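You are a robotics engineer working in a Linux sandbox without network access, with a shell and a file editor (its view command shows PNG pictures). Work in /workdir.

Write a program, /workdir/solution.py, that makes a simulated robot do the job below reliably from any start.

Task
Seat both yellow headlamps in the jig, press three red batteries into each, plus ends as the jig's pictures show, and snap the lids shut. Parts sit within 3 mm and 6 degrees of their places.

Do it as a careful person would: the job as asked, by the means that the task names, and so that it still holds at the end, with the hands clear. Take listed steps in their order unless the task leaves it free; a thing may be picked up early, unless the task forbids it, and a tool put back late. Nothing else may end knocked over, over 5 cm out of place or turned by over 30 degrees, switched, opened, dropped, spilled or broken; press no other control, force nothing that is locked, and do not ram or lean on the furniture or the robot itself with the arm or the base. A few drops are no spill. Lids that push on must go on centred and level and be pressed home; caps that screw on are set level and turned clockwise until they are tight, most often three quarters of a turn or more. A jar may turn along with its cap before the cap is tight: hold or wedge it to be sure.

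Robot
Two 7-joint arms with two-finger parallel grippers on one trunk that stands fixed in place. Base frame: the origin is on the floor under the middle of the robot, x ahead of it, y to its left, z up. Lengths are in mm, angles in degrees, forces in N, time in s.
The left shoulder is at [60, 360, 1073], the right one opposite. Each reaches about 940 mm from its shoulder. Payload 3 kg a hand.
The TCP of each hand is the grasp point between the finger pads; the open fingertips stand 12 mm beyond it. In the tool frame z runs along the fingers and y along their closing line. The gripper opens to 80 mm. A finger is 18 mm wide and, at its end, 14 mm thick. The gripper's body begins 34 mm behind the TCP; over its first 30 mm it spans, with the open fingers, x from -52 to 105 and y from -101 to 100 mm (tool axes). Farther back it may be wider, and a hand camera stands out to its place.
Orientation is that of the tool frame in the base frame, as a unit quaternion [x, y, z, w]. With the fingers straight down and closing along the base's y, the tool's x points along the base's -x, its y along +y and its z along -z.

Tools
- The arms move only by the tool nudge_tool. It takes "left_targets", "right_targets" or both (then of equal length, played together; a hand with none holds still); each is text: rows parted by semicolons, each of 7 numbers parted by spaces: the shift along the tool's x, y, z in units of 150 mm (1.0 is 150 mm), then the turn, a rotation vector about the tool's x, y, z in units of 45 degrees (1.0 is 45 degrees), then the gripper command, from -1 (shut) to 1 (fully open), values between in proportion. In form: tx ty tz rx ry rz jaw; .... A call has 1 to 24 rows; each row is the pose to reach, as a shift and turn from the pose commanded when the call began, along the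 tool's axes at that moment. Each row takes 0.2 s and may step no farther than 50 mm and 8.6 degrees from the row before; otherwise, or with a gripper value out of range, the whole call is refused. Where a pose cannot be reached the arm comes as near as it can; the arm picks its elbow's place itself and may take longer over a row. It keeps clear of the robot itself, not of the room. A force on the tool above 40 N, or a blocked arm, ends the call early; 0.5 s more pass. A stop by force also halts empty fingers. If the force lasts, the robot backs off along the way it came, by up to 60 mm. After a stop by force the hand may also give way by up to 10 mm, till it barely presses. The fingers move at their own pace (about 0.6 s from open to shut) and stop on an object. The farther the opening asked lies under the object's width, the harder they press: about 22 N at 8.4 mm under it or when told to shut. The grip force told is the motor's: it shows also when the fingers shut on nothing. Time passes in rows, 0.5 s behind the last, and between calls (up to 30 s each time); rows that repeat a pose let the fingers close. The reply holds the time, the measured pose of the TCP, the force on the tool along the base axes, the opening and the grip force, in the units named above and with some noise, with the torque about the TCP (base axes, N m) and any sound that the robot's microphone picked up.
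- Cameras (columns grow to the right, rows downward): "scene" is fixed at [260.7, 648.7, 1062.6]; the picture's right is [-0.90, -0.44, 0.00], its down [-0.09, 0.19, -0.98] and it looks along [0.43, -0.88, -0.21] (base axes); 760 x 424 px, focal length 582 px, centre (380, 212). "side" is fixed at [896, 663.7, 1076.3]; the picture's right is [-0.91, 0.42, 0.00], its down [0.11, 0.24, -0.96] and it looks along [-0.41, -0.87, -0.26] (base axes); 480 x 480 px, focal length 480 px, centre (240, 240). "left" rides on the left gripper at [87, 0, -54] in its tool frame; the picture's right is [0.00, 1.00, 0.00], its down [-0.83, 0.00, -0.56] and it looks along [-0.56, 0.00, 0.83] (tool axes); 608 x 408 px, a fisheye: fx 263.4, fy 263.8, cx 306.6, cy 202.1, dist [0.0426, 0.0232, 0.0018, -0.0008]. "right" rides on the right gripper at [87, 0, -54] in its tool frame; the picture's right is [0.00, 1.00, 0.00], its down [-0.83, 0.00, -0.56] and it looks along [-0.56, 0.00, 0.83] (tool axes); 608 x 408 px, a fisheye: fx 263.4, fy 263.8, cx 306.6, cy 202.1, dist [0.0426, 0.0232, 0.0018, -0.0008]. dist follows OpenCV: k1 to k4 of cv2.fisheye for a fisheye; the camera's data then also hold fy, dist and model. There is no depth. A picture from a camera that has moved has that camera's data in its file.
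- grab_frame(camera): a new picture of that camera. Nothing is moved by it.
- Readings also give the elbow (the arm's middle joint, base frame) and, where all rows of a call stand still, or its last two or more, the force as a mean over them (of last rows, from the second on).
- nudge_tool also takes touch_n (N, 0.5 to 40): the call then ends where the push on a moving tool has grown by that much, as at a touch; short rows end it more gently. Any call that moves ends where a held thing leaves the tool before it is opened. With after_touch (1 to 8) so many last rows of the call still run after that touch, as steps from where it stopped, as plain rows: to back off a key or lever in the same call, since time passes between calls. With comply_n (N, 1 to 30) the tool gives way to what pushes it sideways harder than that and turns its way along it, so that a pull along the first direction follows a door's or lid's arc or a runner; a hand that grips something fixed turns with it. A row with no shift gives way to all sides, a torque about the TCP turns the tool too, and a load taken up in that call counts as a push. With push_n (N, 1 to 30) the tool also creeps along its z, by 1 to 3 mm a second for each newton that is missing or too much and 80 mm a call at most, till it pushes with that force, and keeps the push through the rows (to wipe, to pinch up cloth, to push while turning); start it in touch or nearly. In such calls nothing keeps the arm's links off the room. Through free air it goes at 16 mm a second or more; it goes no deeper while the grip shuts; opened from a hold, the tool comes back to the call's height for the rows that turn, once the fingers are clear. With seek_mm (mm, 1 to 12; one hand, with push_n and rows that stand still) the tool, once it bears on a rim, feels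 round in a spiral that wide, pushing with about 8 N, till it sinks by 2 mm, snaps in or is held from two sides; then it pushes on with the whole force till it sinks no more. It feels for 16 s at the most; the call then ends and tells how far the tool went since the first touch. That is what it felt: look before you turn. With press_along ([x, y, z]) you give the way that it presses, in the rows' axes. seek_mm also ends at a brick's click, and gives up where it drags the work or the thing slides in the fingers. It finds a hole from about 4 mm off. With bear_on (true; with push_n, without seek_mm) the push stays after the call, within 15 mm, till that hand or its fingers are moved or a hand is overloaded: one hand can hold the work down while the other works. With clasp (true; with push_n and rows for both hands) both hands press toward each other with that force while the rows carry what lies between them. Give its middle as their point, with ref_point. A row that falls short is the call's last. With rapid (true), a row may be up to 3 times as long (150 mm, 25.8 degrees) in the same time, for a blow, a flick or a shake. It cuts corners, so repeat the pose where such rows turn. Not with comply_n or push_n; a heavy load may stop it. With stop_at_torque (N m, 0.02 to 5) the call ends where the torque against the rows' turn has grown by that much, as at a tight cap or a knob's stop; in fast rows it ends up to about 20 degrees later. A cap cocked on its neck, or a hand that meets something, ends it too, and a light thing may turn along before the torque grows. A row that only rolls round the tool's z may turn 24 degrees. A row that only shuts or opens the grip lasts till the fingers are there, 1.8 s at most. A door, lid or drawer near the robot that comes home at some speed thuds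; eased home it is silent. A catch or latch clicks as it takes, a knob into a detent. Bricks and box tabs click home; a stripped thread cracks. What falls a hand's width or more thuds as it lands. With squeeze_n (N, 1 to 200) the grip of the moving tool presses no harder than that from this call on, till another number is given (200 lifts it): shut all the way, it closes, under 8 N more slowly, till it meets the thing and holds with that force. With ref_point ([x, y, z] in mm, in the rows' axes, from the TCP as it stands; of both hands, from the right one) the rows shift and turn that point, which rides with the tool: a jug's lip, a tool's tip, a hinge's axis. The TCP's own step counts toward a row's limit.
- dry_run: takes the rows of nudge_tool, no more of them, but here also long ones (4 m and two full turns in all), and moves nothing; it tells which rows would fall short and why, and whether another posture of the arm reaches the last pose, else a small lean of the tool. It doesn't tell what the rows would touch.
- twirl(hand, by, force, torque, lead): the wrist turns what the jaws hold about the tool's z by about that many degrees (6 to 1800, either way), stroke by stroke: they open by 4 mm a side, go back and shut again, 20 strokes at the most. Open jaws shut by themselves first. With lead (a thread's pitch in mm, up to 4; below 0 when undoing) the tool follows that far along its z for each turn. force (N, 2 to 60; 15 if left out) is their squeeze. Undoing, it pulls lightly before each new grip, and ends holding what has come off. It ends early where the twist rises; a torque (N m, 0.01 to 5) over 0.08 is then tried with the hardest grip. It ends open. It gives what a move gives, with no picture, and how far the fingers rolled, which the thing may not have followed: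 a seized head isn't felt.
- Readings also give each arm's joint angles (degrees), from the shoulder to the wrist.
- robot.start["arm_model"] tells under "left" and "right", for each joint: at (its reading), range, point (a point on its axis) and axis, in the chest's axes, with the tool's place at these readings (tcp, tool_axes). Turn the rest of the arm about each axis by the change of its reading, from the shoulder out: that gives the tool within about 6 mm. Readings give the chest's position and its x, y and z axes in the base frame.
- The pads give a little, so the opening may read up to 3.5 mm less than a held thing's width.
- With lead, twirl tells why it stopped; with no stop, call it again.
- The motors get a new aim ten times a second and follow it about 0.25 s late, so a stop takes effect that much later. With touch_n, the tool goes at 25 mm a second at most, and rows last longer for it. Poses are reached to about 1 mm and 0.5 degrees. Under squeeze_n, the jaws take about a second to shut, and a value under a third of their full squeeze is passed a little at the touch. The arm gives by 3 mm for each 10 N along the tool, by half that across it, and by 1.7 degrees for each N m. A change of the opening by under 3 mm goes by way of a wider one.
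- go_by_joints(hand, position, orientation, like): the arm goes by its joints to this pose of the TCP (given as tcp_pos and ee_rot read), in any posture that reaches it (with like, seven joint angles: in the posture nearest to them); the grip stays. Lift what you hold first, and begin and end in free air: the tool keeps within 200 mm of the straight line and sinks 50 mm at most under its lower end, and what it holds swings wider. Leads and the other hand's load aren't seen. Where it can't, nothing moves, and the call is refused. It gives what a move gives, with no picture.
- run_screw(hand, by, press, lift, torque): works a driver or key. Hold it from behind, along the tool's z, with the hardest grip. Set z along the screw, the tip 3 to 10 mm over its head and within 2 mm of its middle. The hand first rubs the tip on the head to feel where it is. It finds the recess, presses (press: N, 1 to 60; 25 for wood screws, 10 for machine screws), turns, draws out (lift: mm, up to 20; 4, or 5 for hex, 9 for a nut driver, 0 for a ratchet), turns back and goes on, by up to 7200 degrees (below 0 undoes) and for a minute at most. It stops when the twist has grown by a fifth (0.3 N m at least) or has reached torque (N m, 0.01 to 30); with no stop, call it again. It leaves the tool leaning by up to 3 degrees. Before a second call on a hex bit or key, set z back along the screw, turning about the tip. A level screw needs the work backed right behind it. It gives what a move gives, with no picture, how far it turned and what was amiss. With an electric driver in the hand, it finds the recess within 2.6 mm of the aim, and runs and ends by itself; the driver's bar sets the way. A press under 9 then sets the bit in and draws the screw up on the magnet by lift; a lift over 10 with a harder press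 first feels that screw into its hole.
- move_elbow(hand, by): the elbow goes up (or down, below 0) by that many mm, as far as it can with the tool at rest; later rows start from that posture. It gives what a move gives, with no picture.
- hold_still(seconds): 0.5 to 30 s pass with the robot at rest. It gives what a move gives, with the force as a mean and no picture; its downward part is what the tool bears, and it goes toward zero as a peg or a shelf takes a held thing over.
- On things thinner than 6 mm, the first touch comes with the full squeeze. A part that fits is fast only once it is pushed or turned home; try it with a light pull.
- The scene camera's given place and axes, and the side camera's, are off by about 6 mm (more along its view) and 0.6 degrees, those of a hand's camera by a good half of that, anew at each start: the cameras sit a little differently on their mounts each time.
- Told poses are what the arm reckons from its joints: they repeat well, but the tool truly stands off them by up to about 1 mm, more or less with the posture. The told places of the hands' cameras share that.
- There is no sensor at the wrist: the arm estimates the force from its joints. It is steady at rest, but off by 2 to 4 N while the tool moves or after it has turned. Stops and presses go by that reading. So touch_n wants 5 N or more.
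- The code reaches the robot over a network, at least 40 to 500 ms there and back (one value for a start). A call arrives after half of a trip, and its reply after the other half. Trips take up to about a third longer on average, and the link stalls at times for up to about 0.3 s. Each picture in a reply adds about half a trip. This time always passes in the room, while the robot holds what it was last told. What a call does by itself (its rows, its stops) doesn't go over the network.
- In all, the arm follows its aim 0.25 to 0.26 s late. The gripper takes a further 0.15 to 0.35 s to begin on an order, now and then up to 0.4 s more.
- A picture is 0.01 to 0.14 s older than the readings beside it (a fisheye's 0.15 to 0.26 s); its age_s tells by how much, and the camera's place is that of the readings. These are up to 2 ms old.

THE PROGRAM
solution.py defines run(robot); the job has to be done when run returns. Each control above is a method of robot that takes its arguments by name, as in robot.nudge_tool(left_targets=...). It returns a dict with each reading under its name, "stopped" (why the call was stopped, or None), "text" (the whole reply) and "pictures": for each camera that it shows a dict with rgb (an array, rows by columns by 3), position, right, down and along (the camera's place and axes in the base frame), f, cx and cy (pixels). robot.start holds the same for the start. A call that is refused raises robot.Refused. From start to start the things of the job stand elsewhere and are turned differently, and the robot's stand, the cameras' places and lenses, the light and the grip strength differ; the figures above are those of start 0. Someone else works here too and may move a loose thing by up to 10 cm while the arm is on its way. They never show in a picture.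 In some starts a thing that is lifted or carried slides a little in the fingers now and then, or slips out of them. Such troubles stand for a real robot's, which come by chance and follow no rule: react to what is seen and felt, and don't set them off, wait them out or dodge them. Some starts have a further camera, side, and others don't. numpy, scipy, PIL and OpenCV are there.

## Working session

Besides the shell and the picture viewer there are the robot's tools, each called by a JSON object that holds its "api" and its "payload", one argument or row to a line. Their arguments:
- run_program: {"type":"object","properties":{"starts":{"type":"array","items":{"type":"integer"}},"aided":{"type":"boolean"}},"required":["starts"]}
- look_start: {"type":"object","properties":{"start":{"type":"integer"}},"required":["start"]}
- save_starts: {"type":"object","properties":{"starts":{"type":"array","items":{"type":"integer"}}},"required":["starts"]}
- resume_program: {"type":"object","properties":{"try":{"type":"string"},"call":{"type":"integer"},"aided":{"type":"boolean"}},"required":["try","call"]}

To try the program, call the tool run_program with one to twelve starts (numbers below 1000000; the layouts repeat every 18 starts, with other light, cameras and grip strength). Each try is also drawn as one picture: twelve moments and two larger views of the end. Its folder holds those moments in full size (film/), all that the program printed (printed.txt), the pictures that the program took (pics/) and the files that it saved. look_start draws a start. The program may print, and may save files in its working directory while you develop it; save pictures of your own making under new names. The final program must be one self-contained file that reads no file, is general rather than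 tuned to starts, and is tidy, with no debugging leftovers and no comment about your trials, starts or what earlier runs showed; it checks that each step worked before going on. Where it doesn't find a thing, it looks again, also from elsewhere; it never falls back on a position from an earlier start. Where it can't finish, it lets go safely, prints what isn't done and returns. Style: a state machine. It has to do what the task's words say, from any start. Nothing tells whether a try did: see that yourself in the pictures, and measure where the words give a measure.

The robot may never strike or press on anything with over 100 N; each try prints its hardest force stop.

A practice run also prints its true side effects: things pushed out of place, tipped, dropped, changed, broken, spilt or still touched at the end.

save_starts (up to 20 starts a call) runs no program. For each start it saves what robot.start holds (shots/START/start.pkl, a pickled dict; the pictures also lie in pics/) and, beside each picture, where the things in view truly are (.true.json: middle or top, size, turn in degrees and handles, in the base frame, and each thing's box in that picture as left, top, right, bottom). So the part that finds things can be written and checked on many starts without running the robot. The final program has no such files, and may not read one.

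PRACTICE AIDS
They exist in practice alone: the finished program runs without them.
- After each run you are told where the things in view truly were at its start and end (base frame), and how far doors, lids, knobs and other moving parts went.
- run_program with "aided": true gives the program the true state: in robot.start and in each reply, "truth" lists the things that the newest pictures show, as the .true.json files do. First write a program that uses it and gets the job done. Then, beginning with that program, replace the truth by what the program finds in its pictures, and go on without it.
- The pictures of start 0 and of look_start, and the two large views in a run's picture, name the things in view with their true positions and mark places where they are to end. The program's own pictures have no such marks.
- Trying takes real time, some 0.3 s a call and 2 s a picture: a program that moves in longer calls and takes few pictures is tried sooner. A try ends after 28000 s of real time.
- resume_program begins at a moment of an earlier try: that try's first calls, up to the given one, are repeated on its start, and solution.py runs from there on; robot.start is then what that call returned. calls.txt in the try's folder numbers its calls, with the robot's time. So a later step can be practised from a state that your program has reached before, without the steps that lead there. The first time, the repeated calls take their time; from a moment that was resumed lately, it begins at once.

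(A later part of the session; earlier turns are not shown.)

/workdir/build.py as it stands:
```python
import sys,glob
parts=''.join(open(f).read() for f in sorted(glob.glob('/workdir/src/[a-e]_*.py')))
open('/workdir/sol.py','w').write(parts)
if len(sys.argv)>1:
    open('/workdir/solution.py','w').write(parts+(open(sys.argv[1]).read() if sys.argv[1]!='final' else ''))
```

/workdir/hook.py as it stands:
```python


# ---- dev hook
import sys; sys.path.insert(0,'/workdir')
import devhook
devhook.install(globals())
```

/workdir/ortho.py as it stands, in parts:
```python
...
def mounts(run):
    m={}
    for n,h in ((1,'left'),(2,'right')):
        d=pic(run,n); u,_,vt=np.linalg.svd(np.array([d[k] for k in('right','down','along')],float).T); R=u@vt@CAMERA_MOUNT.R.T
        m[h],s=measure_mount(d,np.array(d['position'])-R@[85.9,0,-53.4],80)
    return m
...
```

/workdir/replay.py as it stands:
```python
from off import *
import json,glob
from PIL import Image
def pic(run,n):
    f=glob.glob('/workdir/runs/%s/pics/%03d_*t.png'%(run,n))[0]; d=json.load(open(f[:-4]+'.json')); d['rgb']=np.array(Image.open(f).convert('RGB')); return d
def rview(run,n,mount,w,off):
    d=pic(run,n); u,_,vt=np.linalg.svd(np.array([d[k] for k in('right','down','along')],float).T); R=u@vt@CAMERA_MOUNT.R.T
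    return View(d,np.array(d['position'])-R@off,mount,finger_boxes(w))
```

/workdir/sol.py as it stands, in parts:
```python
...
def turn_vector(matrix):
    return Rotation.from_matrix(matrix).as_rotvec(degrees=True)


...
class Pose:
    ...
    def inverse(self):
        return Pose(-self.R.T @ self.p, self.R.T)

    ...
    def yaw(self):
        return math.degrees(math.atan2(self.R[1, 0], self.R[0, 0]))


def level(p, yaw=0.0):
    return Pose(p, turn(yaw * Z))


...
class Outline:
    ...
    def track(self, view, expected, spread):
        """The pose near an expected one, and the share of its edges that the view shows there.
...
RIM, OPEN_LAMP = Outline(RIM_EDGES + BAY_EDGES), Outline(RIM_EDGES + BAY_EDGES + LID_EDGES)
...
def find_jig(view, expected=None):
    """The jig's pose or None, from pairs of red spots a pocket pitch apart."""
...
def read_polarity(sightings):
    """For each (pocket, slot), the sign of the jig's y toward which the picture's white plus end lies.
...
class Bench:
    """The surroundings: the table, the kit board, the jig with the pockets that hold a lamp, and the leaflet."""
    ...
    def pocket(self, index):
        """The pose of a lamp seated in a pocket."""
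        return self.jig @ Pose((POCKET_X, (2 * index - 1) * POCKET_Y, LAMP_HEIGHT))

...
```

View /workdir/tmp/b.png

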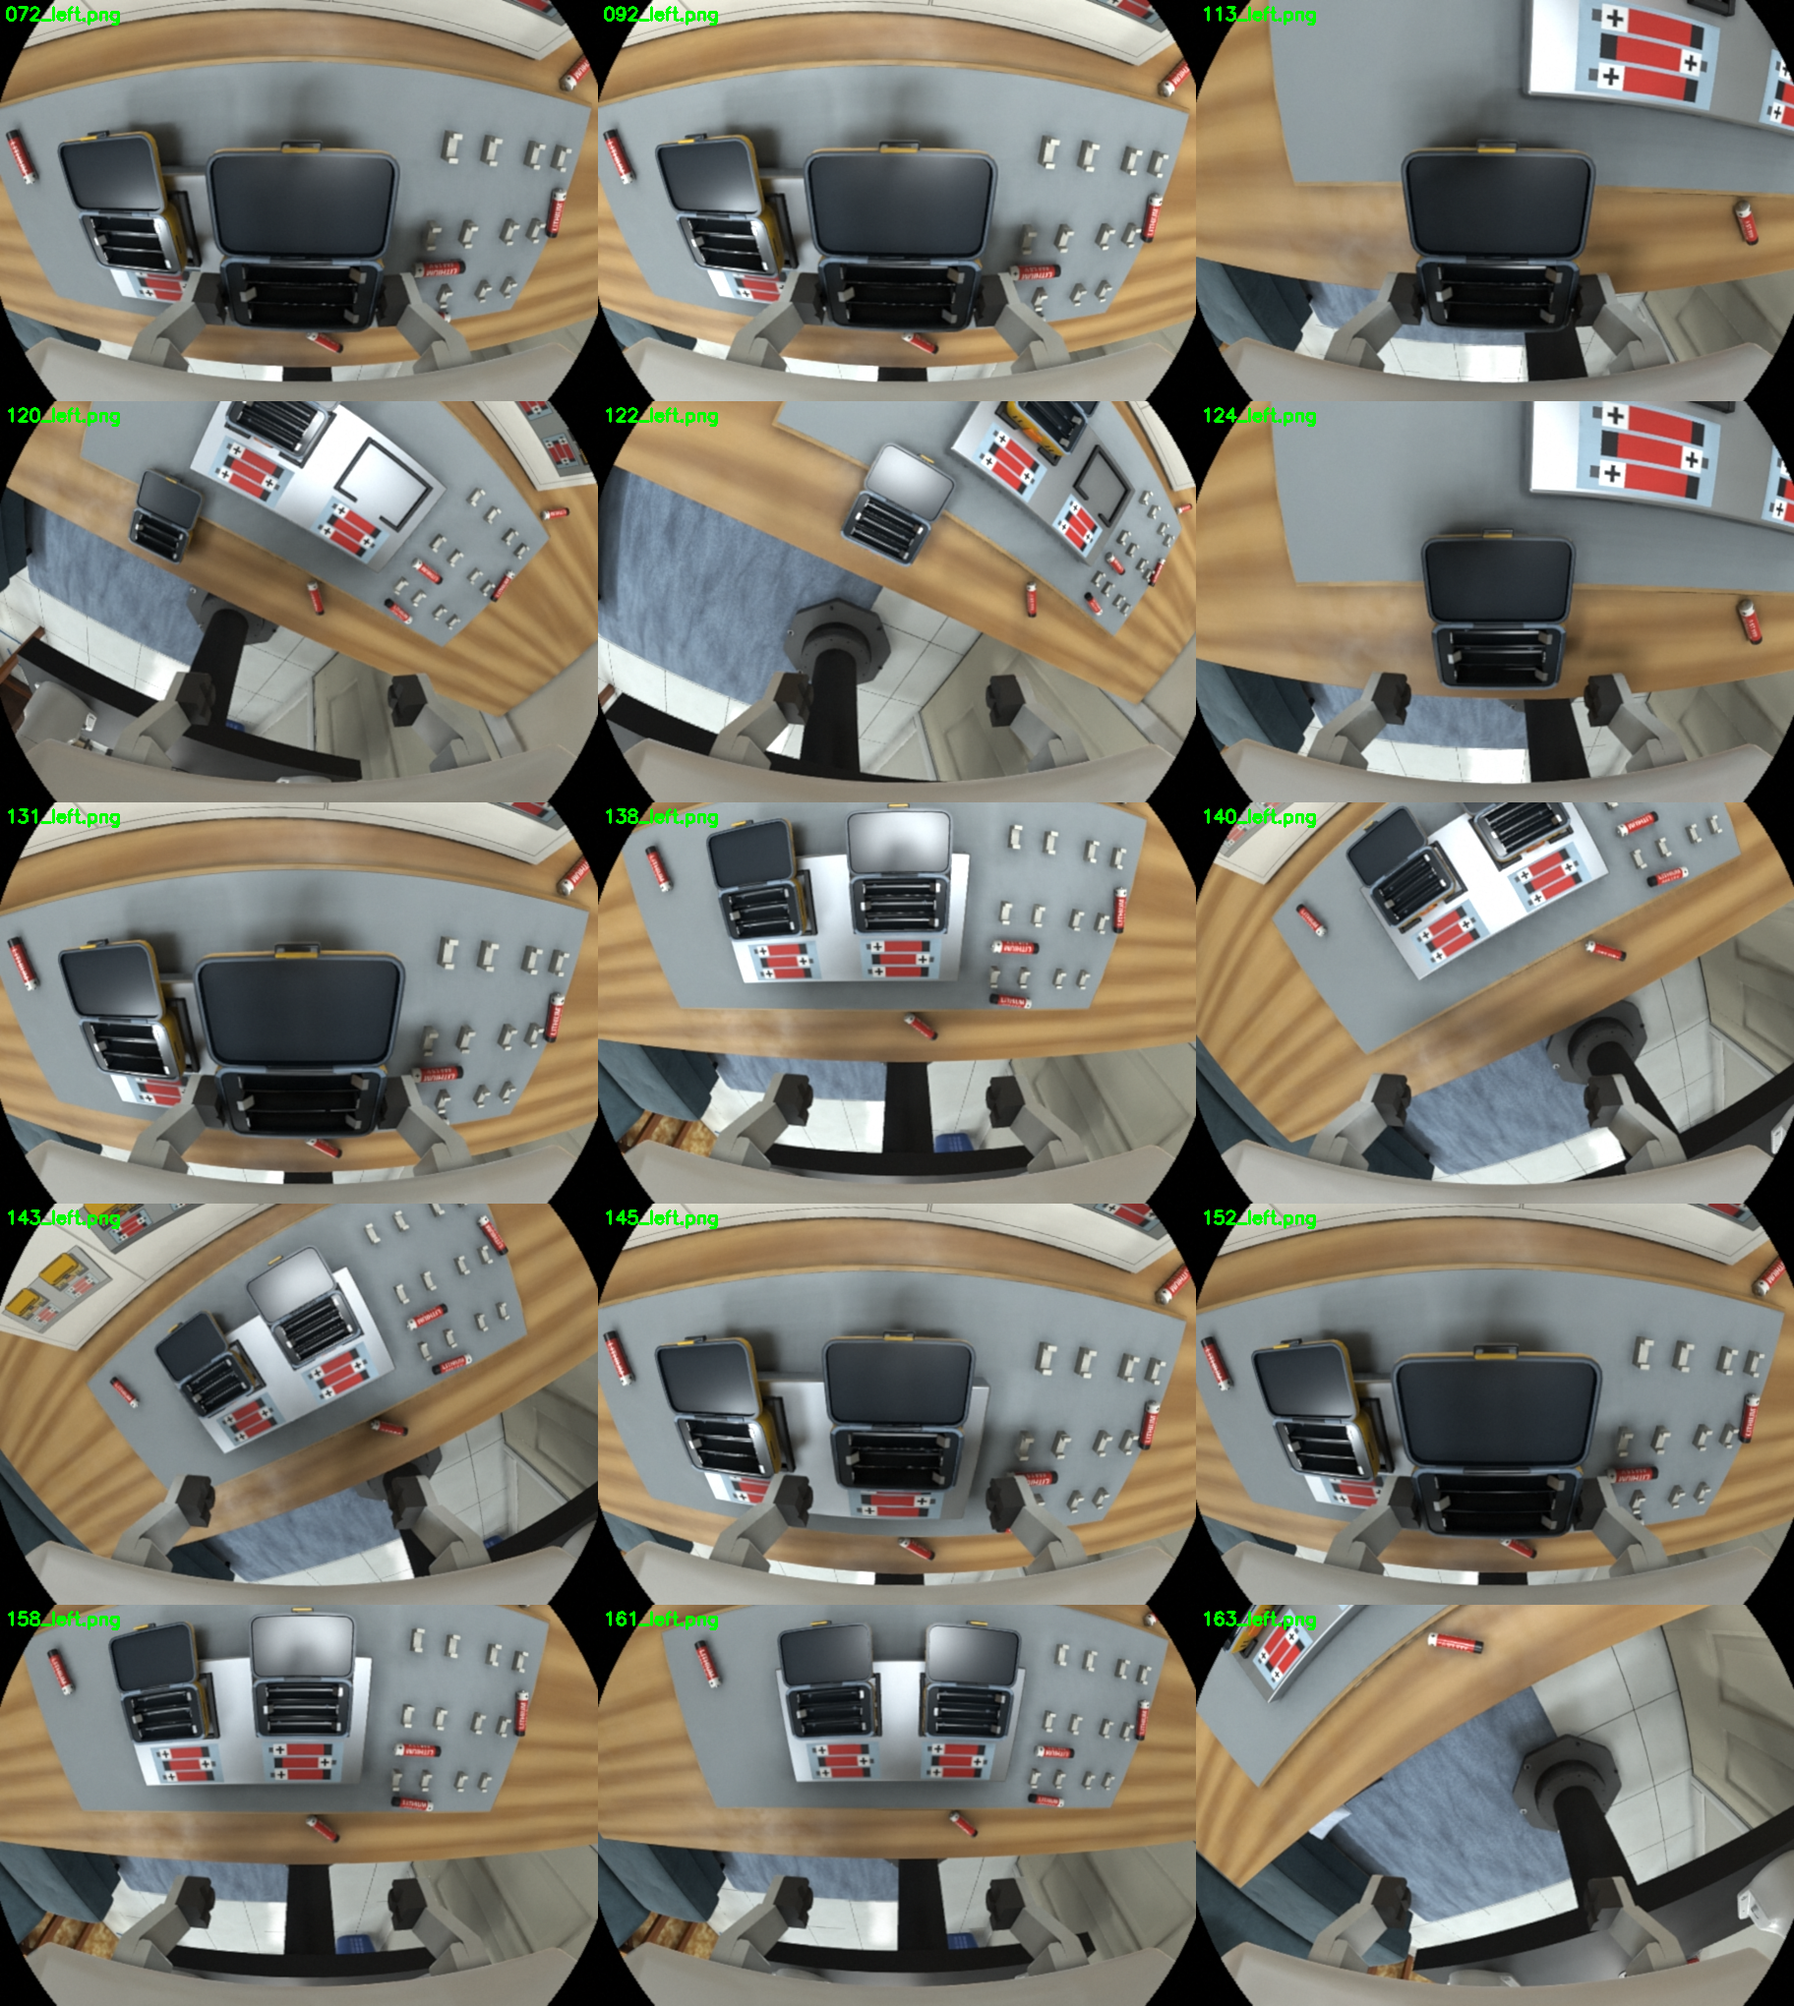

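```bash
cd /workdir && sed -n 140,309p src/b_vision.py; sed -n 386,600p src/b_vision.py
```

```text
        down, right = np.gradient(values, axis=(0, 1))
        slopes = np.array([cv2.dilate(right * math.cos(a) + down * math.sin(a), np.ones((3, 3)))
                           for a in np.arange(16) * np.pi / 8])
        responses = np.moveaxis(np.tanh(np.maximum(slopes, 0) / 0.05) * seen[..., None], 3, 1).copy()
        windows = sliding_window_view(responses, (2 * reach + 1,) * 2, axis=(2, 3))[..., ::2, ::2]
        maps = np.array([windows[b, self.channels, at[:, 1], at[:, 0]].mean(0) for b, at in zip(bins, pixels)])
        best = np.array(np.unravel_index(maps.reshape(len(maps), -1).argmax(1), maps.shape[1:]))
        return view.camera.p + distances * view.rays(view.pixels(p) + 2 * best.T[:, ::-1] - reach), maps.max((1, 2))

    def edges(self, view, pose, reach):
        """Where each edge lies within `reach` pixels of the model: pixels, normals, found, seen."""
        pixels = self.place(view, pose.p, pose.R)
        normals = unit(self.place(view, pose.p, pose.R, 0.1 * self.tangents) - pixels)[:, ::-1] * (1, -1)
        normals *= np.sign(((self.place(view, pose.p, pose.R, 0.1 * self.rises) - pixels) * normals).sum(1))[:, None]
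        steps, index = np.arange(-reach - 0.75, reach + 0.8, 0.25), np.arange(len(pixels))
        values, seen = view.sample(pixels[:, None] + steps[:, None] * normals[:, None])
        values = values[index, :, self.channels]
        slope, steps = values[:, 6:] - values[:, :-6], steps[3:-3]
        peak, height = slope.argmax(1), slope.max(1, keepdims=True)
        weights = np.maximum(slope - 0.7 * height, 0) * (np.abs(steps - steps[peak][:, None]) < 2.1) + 1e-9
        offsets = weights @ steps / weights.sum(1)
        found = seen.all(1) & (peak > 0) & (peak < len(steps) - 1) & (height[:, 0] > 0.04)
        return pixels + offsets[:, None] * normals, normals, found, seen.all(1)

    def refine(self, views, start, spread, prior=None, reaches=(3, 2.5, 2)):
        """Fit the pose to the edges, held toward `prior` by `spread` (shift and turn, in its own axes)."""
        prior, spread, pose = prior or start, np.maximum(spread, 1e-3), start
        state = np.r_[prior.inverse() @ start.p, turn_vector(prior.R.T @ start.R)] / spread

        def moved(x):
            return prior @ Pose((x * spread)[:3], turn((x * spread)[3:]))

        def misses(x, measured):
            at = moved(x)
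            return [((self.place(view, at.p, at.R) - pixels) * normals).sum(1)[found]
                    for view, (pixels, normals, found, _) in zip(views, measured)]

        def residuals(x, measured):
            errors = np.concatenate(misses(x, measured)) / 0.5
            return np.r_[np.sign(errors) * np.sqrt(np.log1p(errors ** 2)), x]

        for reach in reaches:
            measured = [self.edges(view, pose, reach) for view in views]
            state = least_squares(residuals, state, args=(measured,), max_nfev=12).x
            pose = moved(state)
        support = [(np.abs(miss) < 1).sum() / max(seen.sum(), len(seen) / 2)
                   for miss, (_, _, _, seen) in zip(misses(state, measured), measured)]
        return pose, np.array(support)

    def track(self, view, expected, spread):
        """The pose near an expected one, and the share of its edges that the view shows there.
        Glare can feign edges, so a fit that lies far off has to be clearly the better one."""
        def merit(fit):
            return fit[1][0] - 0.01 * norm((expected.inverse() @ fit[0].p) / np.maximum(spread[:3], 0.1)) ** 2

        found, _ = self.search([view], [expected], spread, (2, 2, 1.5, 1.2, 1, 1), count=400)
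        pose, support = max((self.refine([view], start, spread, expected) for start in (found, expected)), key=merit)
        return pose, support[0]


def finger_outline(opening):
    """The borders of the dark finger pads, in the tool frame."""
    rows = []
    for side in (-1, 1):
        y = [side * (opening / 2 + offset) for offset in (1, 8, 9.25, 8.4)]
        rows += edge((9, y[2], -4), (9, y[2], 8), side * Y, LIGHT, 12)
        rows += edge((6.5, y[0], 11.4), (6.5, y[1], 11.4), Z, LIGHT, 8)
        rows += edge((-6, y[3], -5.8), (7, y[3], -5.8), -Z, LIGHT, 8)
        rows += edge((-8.3, y[0], -5.8), (-8.3, y[1] - side, -5.8), -Z, LIGHT, 6)
    return Outline(rows)


def jig_outline(polarity=None):
    """The red bars of the jig's pictures; their ends too once the polarity is known."""
    rows = []
    for pocket, slot in itertools.product((0, 1), (0, 1, 2)):
        x, y = PICTURE_X + (slot - 1) * PICTURE_PITCH, (2 * pocket - 1) * POCKET_Y
        for side in (-1, 1):
            rows += edge((x + side * 4.49, y - 11, PICTURE_Z), (x + side * 4.49, y + 11, PICTURE_Z), -side * X, RED, 4)
            if polarity:
                end = y + side * (12.53 if side == polarity[pocket, slot] else 16.62)
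                rows += edge((x - 3, end, PICTURE_Z), (x + 3, end, PICTURE_Z), -side * Y, RED, 3)
    return Outline(rows)


def battery_outline():
    """Sides and end rings of the red sleeve, and the step from it to the white and the black cap."""
    rows, r = [], BATTERY_RADIUS
    for side, end in ((-1, -15.75), (1, 14.25)):
        rows += edge((-14.5, side * r, 0), (13, side * r, 0), -side * Y, RED, 10)
        for angle in np.radians([-45, -22, 0, 22, 45]):
            point = np.array([end, r * math.sin(angle), r * math.cos(angle)])
            along = np.array([0, math.cos(angle), -math.sin(angle)])
            rows += edge(point - along, point + along, -side * X, RED, 1)
            rows += edge(point - along, point + along, X, LIGHT, 1)
    return Outline(rows, round_thing=True)


RIM_EDGES = (long_edge(-18.2, -1, BLUE) + long_edge(-20.8, -1, YELLOW) + long_edge(18.2, 1, BLUE)
             + end_edges(0, 30.2, BLUE) + end_edges(0, 32.5, YELLOW)
             + [row for side in (-1, 1) for row in edge((21.7, side * 13, 0), (21.7, side * 25, 0), -X, BLUE, 4)])
LID_EDGES = long_edge(59.6, 1, BLUE) + end_edges(41.3, 30.6, BLUE) + end_edges(41.3, 32.5, YELLOW)
BAY_EDGES = [row for x in (-6, 6) for side in (-1, 1)
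             for row in edge((x - 2.5, side * 23.3, -1.6), (x + 2.5, side * 23.3, -1.6), side * Y, LIGHT, 3)]
RIM, OPEN_LAMP = Outline(RIM_EDGES + BAY_EDGES), Outline(RIM_EDGES + BAY_EDGES + LID_EDGES)
BATTERY = battery_outline()
LEAFLET = Outline(edge((0, -200, 0), (0, 200, 0), X, BLUE, 30)
                  + [row for y in (-LEAFLET_WIDTH / 2, LEAFLET_WIDTH / 2)
                     for row in edge((2, y, 3.5), (60, y, 104), -np.sign(y) * Y, BLUE, 10)])


def measure_mount(picture, tcp, opening):
    """How far the camera sits off its told place, from where it sees its own fingers."""
    view = View(picture, tcp, np.zeros(3), [])
    outline = finger_outline(opening)
    starts = [view.tool @ Pose(shift) for shift in itertools.product(np.arange(-12, 13, 3.0), repeat=3)]
    pose, _ = outline.search([view], starts, np.r_[2, 2, 2, 0, 0, 0], (2, 2, 1.5, 1, 1, 0.7))
    pose, support = outline.refine([view], pose, np.r_[10, 10, 10, 0, 0, 0])
    return -(view.tool.inverse() @ pose.p), support[0]


def peaks(values, floor, spacing):
    """Rows and columns of the local maxima above a floor, the highest first."""
    values = values.astype(np.float32)
    spots = np.argwhere((values >= cv2.dilate(values, np.ones((spacing, spacing)))) & (values > floor))
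    return spots[np.argsort(-values[tuple(spots.T)])]


def find_jig(view, expected=None):
    """The jig's pose or None, from pairs of red spots a pocket pitch apart."""
    spots = peaks(cv2.GaussianBlur(view.layers[..., RED] * view.mask, (0, 0), 4), 0.12, 11)[:25]
    rays = [ray / -ray[2] for ray in view.rays(spots[:, ::-1].astype(float)) if ray[2] < -0.3]
    bars, guesses, fits = jig_outline(), [], []
    for a, b in itertools.permutations(rays, 2):
        distance, across = 2 * POCKET_Y / norm(b - a), unit(b - a)
        middle = view.camera.p + distance * (a + b) / 2
        if across[1] > 0.5 and 100 < distance < 500 and (not expected or abs(middle[2] - expected.p[2]) < 15):
            guesses.append(Pose(middle, upright(np.cross(across, Z))) @ Pose((-PICTURE_X, 0, 0)))
    guesses.sort(key=lambda guess: -bars.contrast([view], guess.p[None], guess.R[None], 2.0)[0])
    for guess in guesses[:6] + [expected] * bool(expected):
        starts = [guess @ Pose(rows * PICTURE_PITCH * X) for rows in (-1, 0, 1)]
        fits.append(bars.search([view], starts, np.r_[3, 4, 5, 0, 0, 2], (2, 2, 2, 1.5, 1.5, 1.2, 1.2), count=600))
    if not fits:
        return None
    pose, _ = max(fits, key=lambda fit: fit[1])
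    pose, support = jig_outline(read_polarity([(view, pose)])).refine([view], pose, np.r_[10, 10, 10, 0, 0, 5])
    return pose if support[0] > 0.6 else None


def read_polarity(sightings):
    """For each (pocket, slot), the sign of the jig's y toward which the picture's white plus end lies.
    Each sighting is a view with the jig's pose in it."""
    polarity, ends = {}, np.array([15, 17, 19, 21.0])
    for pocket, slot in itertools.product((0, 1), (0, 1, 2)):
        row = Pose((PICTURE_X + (slot - 1) * PICTURE_PITCH, (2 * pocket - 1) * POCKET_Y, 0))
        patches = [view.patch(jig @ row, np.arange(-3, 4.0), np.r_[-ends, ends]) for view, jig in sightings]
        lighter = sum((values[..., LIGHT] * np.repeat([-1, 1], 4)).sum() for values, seen in patches if seen.all())
        polarity[pocket, slot] = 1 if lighter > 0 else -1
    return polarity


def find_leaflet(views, table):
    """The leaflet behind the jig, from its bright lower edge and sides; `table` is the jig's foot."""
    starts = [table @ level((x, y, LEAFLET_EDGE), yaw) for x in range(106, 230, 8)
              for y in range(-160, 161, 10) for yaw in range(-12, 13, 3)]
    pose, _ = LEAFLET.search(views, starts, np.r_[4, 6, 0, 0, 0, 1.5], (7, 6, 5, 4, 3, 2, 2))
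    pose, support = LEAFLET.refine(views, pose, np.r_[5, 5, 0, 0, 0, 2])
    return pose if support.max() > 0.5 else None




def find_batteries(view, bench, farthest):
    """Every battery that a view shows within a distance of the camera."""
    view, found = view.without(bench.printed_matter()), []
    colour = view.layers[..., RED] / (view.layers[..., LIGHT] + 0.15) * view.mask
    for spot in peaks(cv2.GaussianBlur(colour, (0, 0), 2.5), 0.28, 9):
        point = bench.meet(view.camera.p, view.rays(spot[::-1].astype(float)), BATTERY_RADIUS)
        if norm(point - view.camera.p) > farthest or not bench.holds(point):
            continue
        if any(np.all(np.abs(other.inverse() @ point) < (22, 7, 20)) for other in found):
            continue
        starts = [level(point, yaw) @ Pose((shift, side, 0))
                  for yaw in range(0, 360, 10) for shift in (-12, -6, 0, 6, 12) for side in (-2.5, 0, 2.5)]
        pose, score = BATTERY.search([view], starts, np.r_[2, 2, 0, 0, 0, 5], (2.5, 2, 2, 1.5, 1.5), count=150)
        if score < 0.3:
            continue
        sight = unit(pose.p - view.camera.p)
        pose = Pose(bench.meet(view.camera.p, sight, BATTERY_RADIUS), pose.R)
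        pose, support = BATTERY.refine([view], pose, np.r_[5, 5, 1.5, 0, 4, 10])
        if support[0] > 0.55 and all(norm(np.cross(sight, other.p - view.camera.p)) > 6 for other in found):
            found.append(Pose(pose.p, upright(pose.R[:, 0])))
    return found


def fit_lamp(view, point, radius=35.0):
    """The open lamp whose hinge is near a point, level or propped on an edge, and the share of its edges found."""
    tilts = [0 * X] + [turn(heading * Z) @ (tilt * X)
                       for tilt, step in ((11, 60), (22, 30)) for heading in range(0, 360, step)]
    R = np.array([turn(tilt) @ turn(yaw * Z) for tilt in tilts for yaw in range(0, 360, 6)])
    p, scores = OPEN_LAMP.scan(view, point - HINGE_X * R[:, :, 0], R, radius)
    fits = []
    for index in np.argsort(-scores)[:12]:
        pose = Pose(p[index], R[index])
        if ribbing(view, pose) < 0:
            pose = pose @ level((2 * HINGE_X, 0, 0), 180)
        fits.append(OPEN_LAMP.refine([view], pose, np.r_[8, 8, 8, 10, 10, 10], reaches=(3, 2.5, 2, 2)))
    pose, support = max(fits, key=lambda fit: fit[1][0] + ribbing(view, fit[0]) / 2 + fit[0].R[2, 2])
    return pose, support[0]


def ribbing(view, lamp):
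    """How much more detail the ribbed battery bay shows than the smooth lid, from -1 to 1."""
    detail = []
    for part in (lamp, lamp @ Pose(2 * HINGE_X * X)):
        values, seen = view.patch(part, np.arange(-13, 14.0), np.arange(-26, 27.0))
        light = np.sqrt(np.maximum(values[..., LIGHT], 0))
        detail.append((np.abs(light - cv2.GaussianBlur(light, (0, 0), 3)) * seen).sum())
    return (detail[0] - detail[1]) / (sum(detail) + 1e-9)


def find_lamps(view, bench, farthest):
    """Every open lamp that a view shows within a distance of the camera, starting from dark patches."""
    plane = Pose(view.camera.p * (1, 1, 0) + bench.jig.p[2] * Z)
    view, steps, found = view.without(bench.printed_matter()), np.arange(-farthest, farthest, 3.0), []
    values, seen = view.patch(plane, steps, steps)
    dark = cv2.GaussianBlur(((values[..., LIGHT] < 0.5) & seen).astype(np.float32), (0, 0), 6)
    for spot in peaks(dark, 0.3, 15):
        point = bench.meet(view.camera.p, unit(plane @ np.r_[steps[spot], 0] - view.camera.p), LAMP_HEIGHT)
        if norm(point - view.camera.p) > farthest or not bench.holds(point):
            continue
        if all(norm(other @ (HINGE_X, 0, 0) - point) > 45 for other in found):
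            pose, support = fit_lamp(view, point)
            convincing = support > 0.35 and support + ribbing(view, pose) > 1.05
            if convincing and all(norm(pose.p - other.p) > 30 for other in found):
                found.append(pose)
    return found


def triangulate(outline, views, pose):
    """Fit a thing to two views; it was found in the last one, whose line of sight leaves its height in doubt."""
    sight = unit(pose.p - views[-1].camera.p)
    starts = [pose.shifted(depth * sight) @ Pose(R=turn(tilt * Y))
              for depth in np.arange(-14, 14.1, 2) for tilt in range(-24, 25, 6)]
    pose, _ = outline.search(views, starts, np.r_[1, 1, 1.5, 2, 3, 2], (2, 2, 1.5, 1.2, 1.2))
    return outline.refine(views, pose, np.r_[4, 4, 4, 6 * (not outline.round_thing), 6, 6])


def lid_angle(view, lamp):
    """How far a lid stands open: the angle at which a drawing, yellow outside and dark inside, fits best."""
    light = view.layers[..., LIGHT]
    yellow = np.tanh((view.layers[..., YELLOW] / (light + 0.1) - 0.22) / 0.1)
    fits = np.stack([0 * light, yellow, np.minimum(np.tanh((0.6 - light) / 0.1), -yellow) / 2]) * view.mask
    section = np.array([(i * x, j * y, 0) for x, y in ((20.7, 25), (18.5, 30.5), (13, 33))
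                        for i in (-1, 1) for j in (-1, 1)])

    def score(angle):
        drawing = np.zeros(light.shape, np.uint8)
        for shell, depth in ((lamp, LAMP_HEIGHT - 5), (lamp @ lid_frame(angle) @ Pose(HINGE_X * X), LID_HEIGHT - 1)):
            inside_shows = bool((shell.inverse() @ view.camera.p)[2] > 0)
            faces = [np.vstack([section, section - depth * Z])] + [section] * inside_shows
            for colour, points in enumerate(faces, 1):
                hull = cv2.convexHull(np.rint(view.pixels(shell @ points)).astype(np.int32))
                cv2.fillConvexPoly(drawing, hull, colour)
        return sum(fits[colour][drawing == colour].sum() for colour in (1, 2))

    return float(max(range(0, 181, 2), key=score))
```

```bash
cd /workdir && cat > /tmp/r1.py <<'E'
import sys; sys.path.insert(0,'/workdir')
from ortho import *
r='034_start39668'; m=mounts(r); print(m)
V=lambda n,w=80:rview(r,n,m['left' if glob.glob('runs/%s/pics/%03d_left.png'%(r,n)) else 'right'],w,[85.9,0,-53.4])
jig=level((768.2,70,767),-0.2); pol=read_polarity([(V(161),jig)]); b=Bench(jig); b.leaflet=level((903,75,744),-3)
for n in (7,12,58,120,140,161,183,187,196):
    v=V(n); f=find_jig(v,jig); print(n,f and (f.p,round(f.yaw(),1)))
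for n in (58,138,158,181):
    v=V(n)
    for k in (0,1):
        pose,s=OPEN_LAMP.track(v,b.pocket(k),np.r_[2,2,2,3,3,3]); o=b.pocket(k).inverse()@pose
        p2,s2=RIM.track(v,b.pocket(k),np.r_[1.5,1.5,.3,.3,.3,1.5]); o2=b.pocket(k).inverse()@p2
        print(n,k,'open',o.p,turn_vector(o.R),'%.2f'%s,' rim',o2.p,turn_vector(o2.R),'%.2f'%s2)
for n in (48,72,92,131,152,174):
    v=V(n,64); print(n,v.tool.p,v.tool.R[:,2]*100)
E
python /tmp/r1.py; sed -n 55,135p runs/034_start39668/calls.txt | awk '{printf "%s:%s:%s ",$1,$2,substr($4,1,2)}'
```

```text
{'left': array([ 5.3,  0.3, -4.9]), 'right': array([-0.7, -0.1, -3.5])}
7 (array([768.4,  72.3, 765.9]), -0.2)
12 (array([767. ,  67.9, 765.8]), 0.4)
58 (array([766.5,  72. , 768.1]), 0.1)
120 (array([769.3,  70.7, 767. ]), -0.1)
140 (array([768.1,  69.5, 767.5]), -0.1)
161 (array([769. ,  69.7, 767.6]), -0.2)
183 (array([768.9,  70. , 768. ]), -0.1)
187 (array([768.1,  69.5, 767.6]), -0.1)
196 (array([769.6,  69.9, 768.2]), -0.2)
58 0 open [ 0.6 -1.5  1.5] [-1.9 -0.9  1.9] 0.16  rim [ 0.6 -0.6  0. ] [-0.   0.   0.1] 0.23
58 1 open [-1.2  2.7  0.7] [ 2.9 -1.1  0.7] 0.63  rim [-1.1  3.1  0.1] [0.1 0.1 0.4] 0.64
138 0 open [0.9 0.7 2.5] [-0.6 -1.5  0.5] 0.50  rim [0.4 0.6 0.3] [0.  0.1 0.4] 0.53
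138 1 open [1.1 1.6 0.5] [0.1 0.  0.5] 0.78  rim [1.  1.8 0.1] [0.1 0.  0.5] 0.77
158 0 open [0.6 0.  2.3] [ 0.  -0.9  0. ] 0.52  rim [-0.   0.1  0.2] [0.  0.1 0.1] 0.47
158 1 open [0.9 1.3 0.1] [0.2 0.1 0.4] 0.73  rim [0.9 1.3 0. ] [0.1 0.  0.6] 0.69
181 0 open [0.7 0.  2.4] [-0.8 -1.3  0.2] 0.52  rim [0.2 0.1 0.2] [-0.   0.1  0.3] 0.53
181 1 open [1.1 1.6 0.3] [ 0.2 -0.   0.5] 0.75  rim [1.  1.7 0.1] [0.1 0.  0.5] 0.67
48 [784.4 121.8 819.6] [   0.3   -0.2 -100. ]
72 [782.7  22.4 820.4] [ 16.4  -0.1 -98.6]
92 [785.   21.2 820.1] [ 15.9   0.3 -98.7]
131 [784.7  20.5 820.8] [ 17.3   0.3 -98.5]
152 [784.2  20.  820.3] [ 16.8  -0.1 -98.6]
174 [783.8  20.3 819.6] [ 16.7  -0.4 -98.6]
55:98.0:nu 56:100.6:nu 57:100.7:gr 58:102.4:nu 59:104.2:nu 60:105.4:nu 61:107.0:nu 62:108.2:nu 63:110.1:nu 64:111.3:nu 65:113.1:nu 66:114.3:nu 67:115.8:nu 68:117.0:nu 69:118.3:nu 70:119.5:nu 71:121.3:nu 72:122.9:nu 73:124.1:nu 74:124.2:gr 75:125.8:nu 76:127.6:nu 77:128.8:nu 78:130.3:nu 79:131.5:nu 80:133.4:nu 81:134.6:nu 82:136.0:nu 83:137.2:nu 84:138.4:nu 85:139.6:nu 86:141.1:nu 87:142.3:nu 88:144.2:nu 89:145.8:nu 90:148.8:nu 91:148.9:gr 92:150.4:nu 93:152.2:nu 94:153.6:nu 95:155.4:nu 96:157.7:nu 97:157.8:gr 98:160.1:nu 99:160.2:gr 100:163.8:nu 101:163.9:gr 102:165.4:nu 103:167.0:nu 104:168.4:nu 105:170.0:nu 106:173.0:nu 107:173.1:gr 108:174.8:nu 109:177.4:nu 110:178.8:nu 111:180.6:nu 112:182.5:nu 113:182.6:gr 114:185.1:nu 115:185.2:gr 116:187.3:nu 117:187.4:gr 118:191.9:nu 119:191.9:gr 120:193.4:nu 121:195.0:nu 122:197.1:nu 123:198.7:nu 124:199.9:nu 125:200.0:gr 126:201.6:nu 127:203.9:nu 128:205.5:nu 129:207.3:nu 130:208.8:nu 131:208.9:gr 132:210.5:nu 133:210.6:gr 134:213.3:nu 135:213.4:gr 
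```

```bash
cd /workdir && python build.py hook.py
```

```text
(no output)
```

{"api": "run_program", "payload": {
  "starts": [39668],
  "aided": true
}}

```text
start 39668: the program ran to its end; ended at 663 s after 371 calls; force stops 0; side effects: none; picture: runs/035_start39668/film.png
truly, at the start (base frame, mm): winter headlamp middle [666.0, 240.0, 761.0], turned -83.0 degrees; lithium battery middle [901.0, -181.0, 745.0], turned 136.0 degrees; lithium battery middle [647.0, -1.0, 745.0], turned 47.0 degrees; lithium battery middle [834.0, 242.0, 756.0], turned -167.0 degrees; winter headlamp middle [646.0, 94.0, 756.0], turned 136.0 degrees; lithium battery middle [790.0, -184.0, 756.0], turned 17.0 degrees; lithium battery middle [843.0, -18.0, 756.0], turned 105.0 degrees; lithium battery middle [688.0, -89.0, 756.0], turned -98.0 degrees; headlamp button middle [687.0, 243.0, 767.0], slid to -0.0 (shut 0.0, open 2.0); battery contact spring middle [667.0, 217.0, 768.0], slid to -0.0 (shut 0.0, open 3.0); winter headlamp lid middle [626.0, 234.0, 752.0], turned to 179.9 degrees (shut 0.0, open 180.0); winter headlamp lid middle [673.0, 124.0, 769.0], turned to 179.9 degrees (shut 0.0, open 180.0); headlamp button middle [632.0, 79.0, 752.0], slid to -0.0 (shut 0.0, open 2.0); lamp jig middle [768.0, 70.0, 762.0], turned -90.0 degrees; lamp kit board middle [775.0, 50.0, 751.0], turned -90.0 degrees
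truly, at the end (base frame, mm): winter headlamp middle [784.0, 20.0, 777.0], turned 90.0 degrees; lithium battery middle [797.0, 21.0, 782.0], turned 90.0 degrees; lithium battery middle [796.0, 121.0, 782.0], turned 90.0 degrees; lithium battery middle [772.0, 122.0, 782.0], turned 90.0 degrees; winter headlamp middle [784.0, 121.0, 777.0], turned 90.0 degrees; lithium battery middle [773.0, 21.0, 782.0], turned 90.0 degrees; lithium battery middle [784.0, 120.0, 782.0], turned -90.0 degrees; lithium battery middle [785.0, 20.0, 782.0], turned -90.0 degrees; door middle [150.0, -622.0, 999.0], turned to 0.0 degrees (shut 0.0, open 100.0)
truly, parts that move: headlamp button slides from 0 (shut) to 2 (open) mm: -0 at the start, -0 to -0 on the way, -0 at the end; battery contact spring slides from 0 (shut) to 3 (open) mm: -0 at the start, -0 to 1.6 on the way, 1.4 at the end; winter headlamp lid turns from 0 (shut) to 180 (open) degrees: 179.9 at the start, 179.9 to 179.9 on the way, 179.9 at the end; winter headlamp lid turns from 0 (shut) to 180 (open) degrees: 179.9 at the start, 179.9 to 180 on the way, 180 at the end; door turns from 0 (shut) to 100 (open) degrees: 0 at the start, 0 to 0 on the way, 0 at the end; winter headlamp lid turns from 0 (shut) to 180 (open) degrees: 179.9 at the start, -0 to 180 on the way, -0 at the end; winter headlamp lid turns from 0 (shut) to 180 (open) degrees: 179.8 at the start, 179.8 to 179.9 on the way, 179.9 at the end; winter headlamp lid turns from 0 (shut) to 180 (open) degrees: 180 at the start, 180 to 180 on the way, 180 at the end
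A battery is moved to a handier spot.
A headlamp is seated.
Setback in SEAT_LAMP: the lamp stops 4 mm too high
Setback in SEAT_LAMP: the lamp stops 5 mm too high
A lamp is moved to a handier spot.
A lamp is no longer where it was seen.
Setback in SEAT_LAMP: the headlamp does not sit in its pocket
Setback in AIM: the lamp is not where it was a moment ago
A lamp is no longer where it was seen.
Setback in AIM: the lamp is not where it was a moment ago
A headlamp is seated.
A battery is pressed in.
A battery is pressed in.
A battery is moved to a handier spot.
A battery is pressed in.
A battery is pressed in.
A battery is pressed in.
A battery is moved to a handier spot.
A battery is pressed in.
A lid is snapped shut.
A lid is snapped shut.
Both headlamps are loaded and shut.
```

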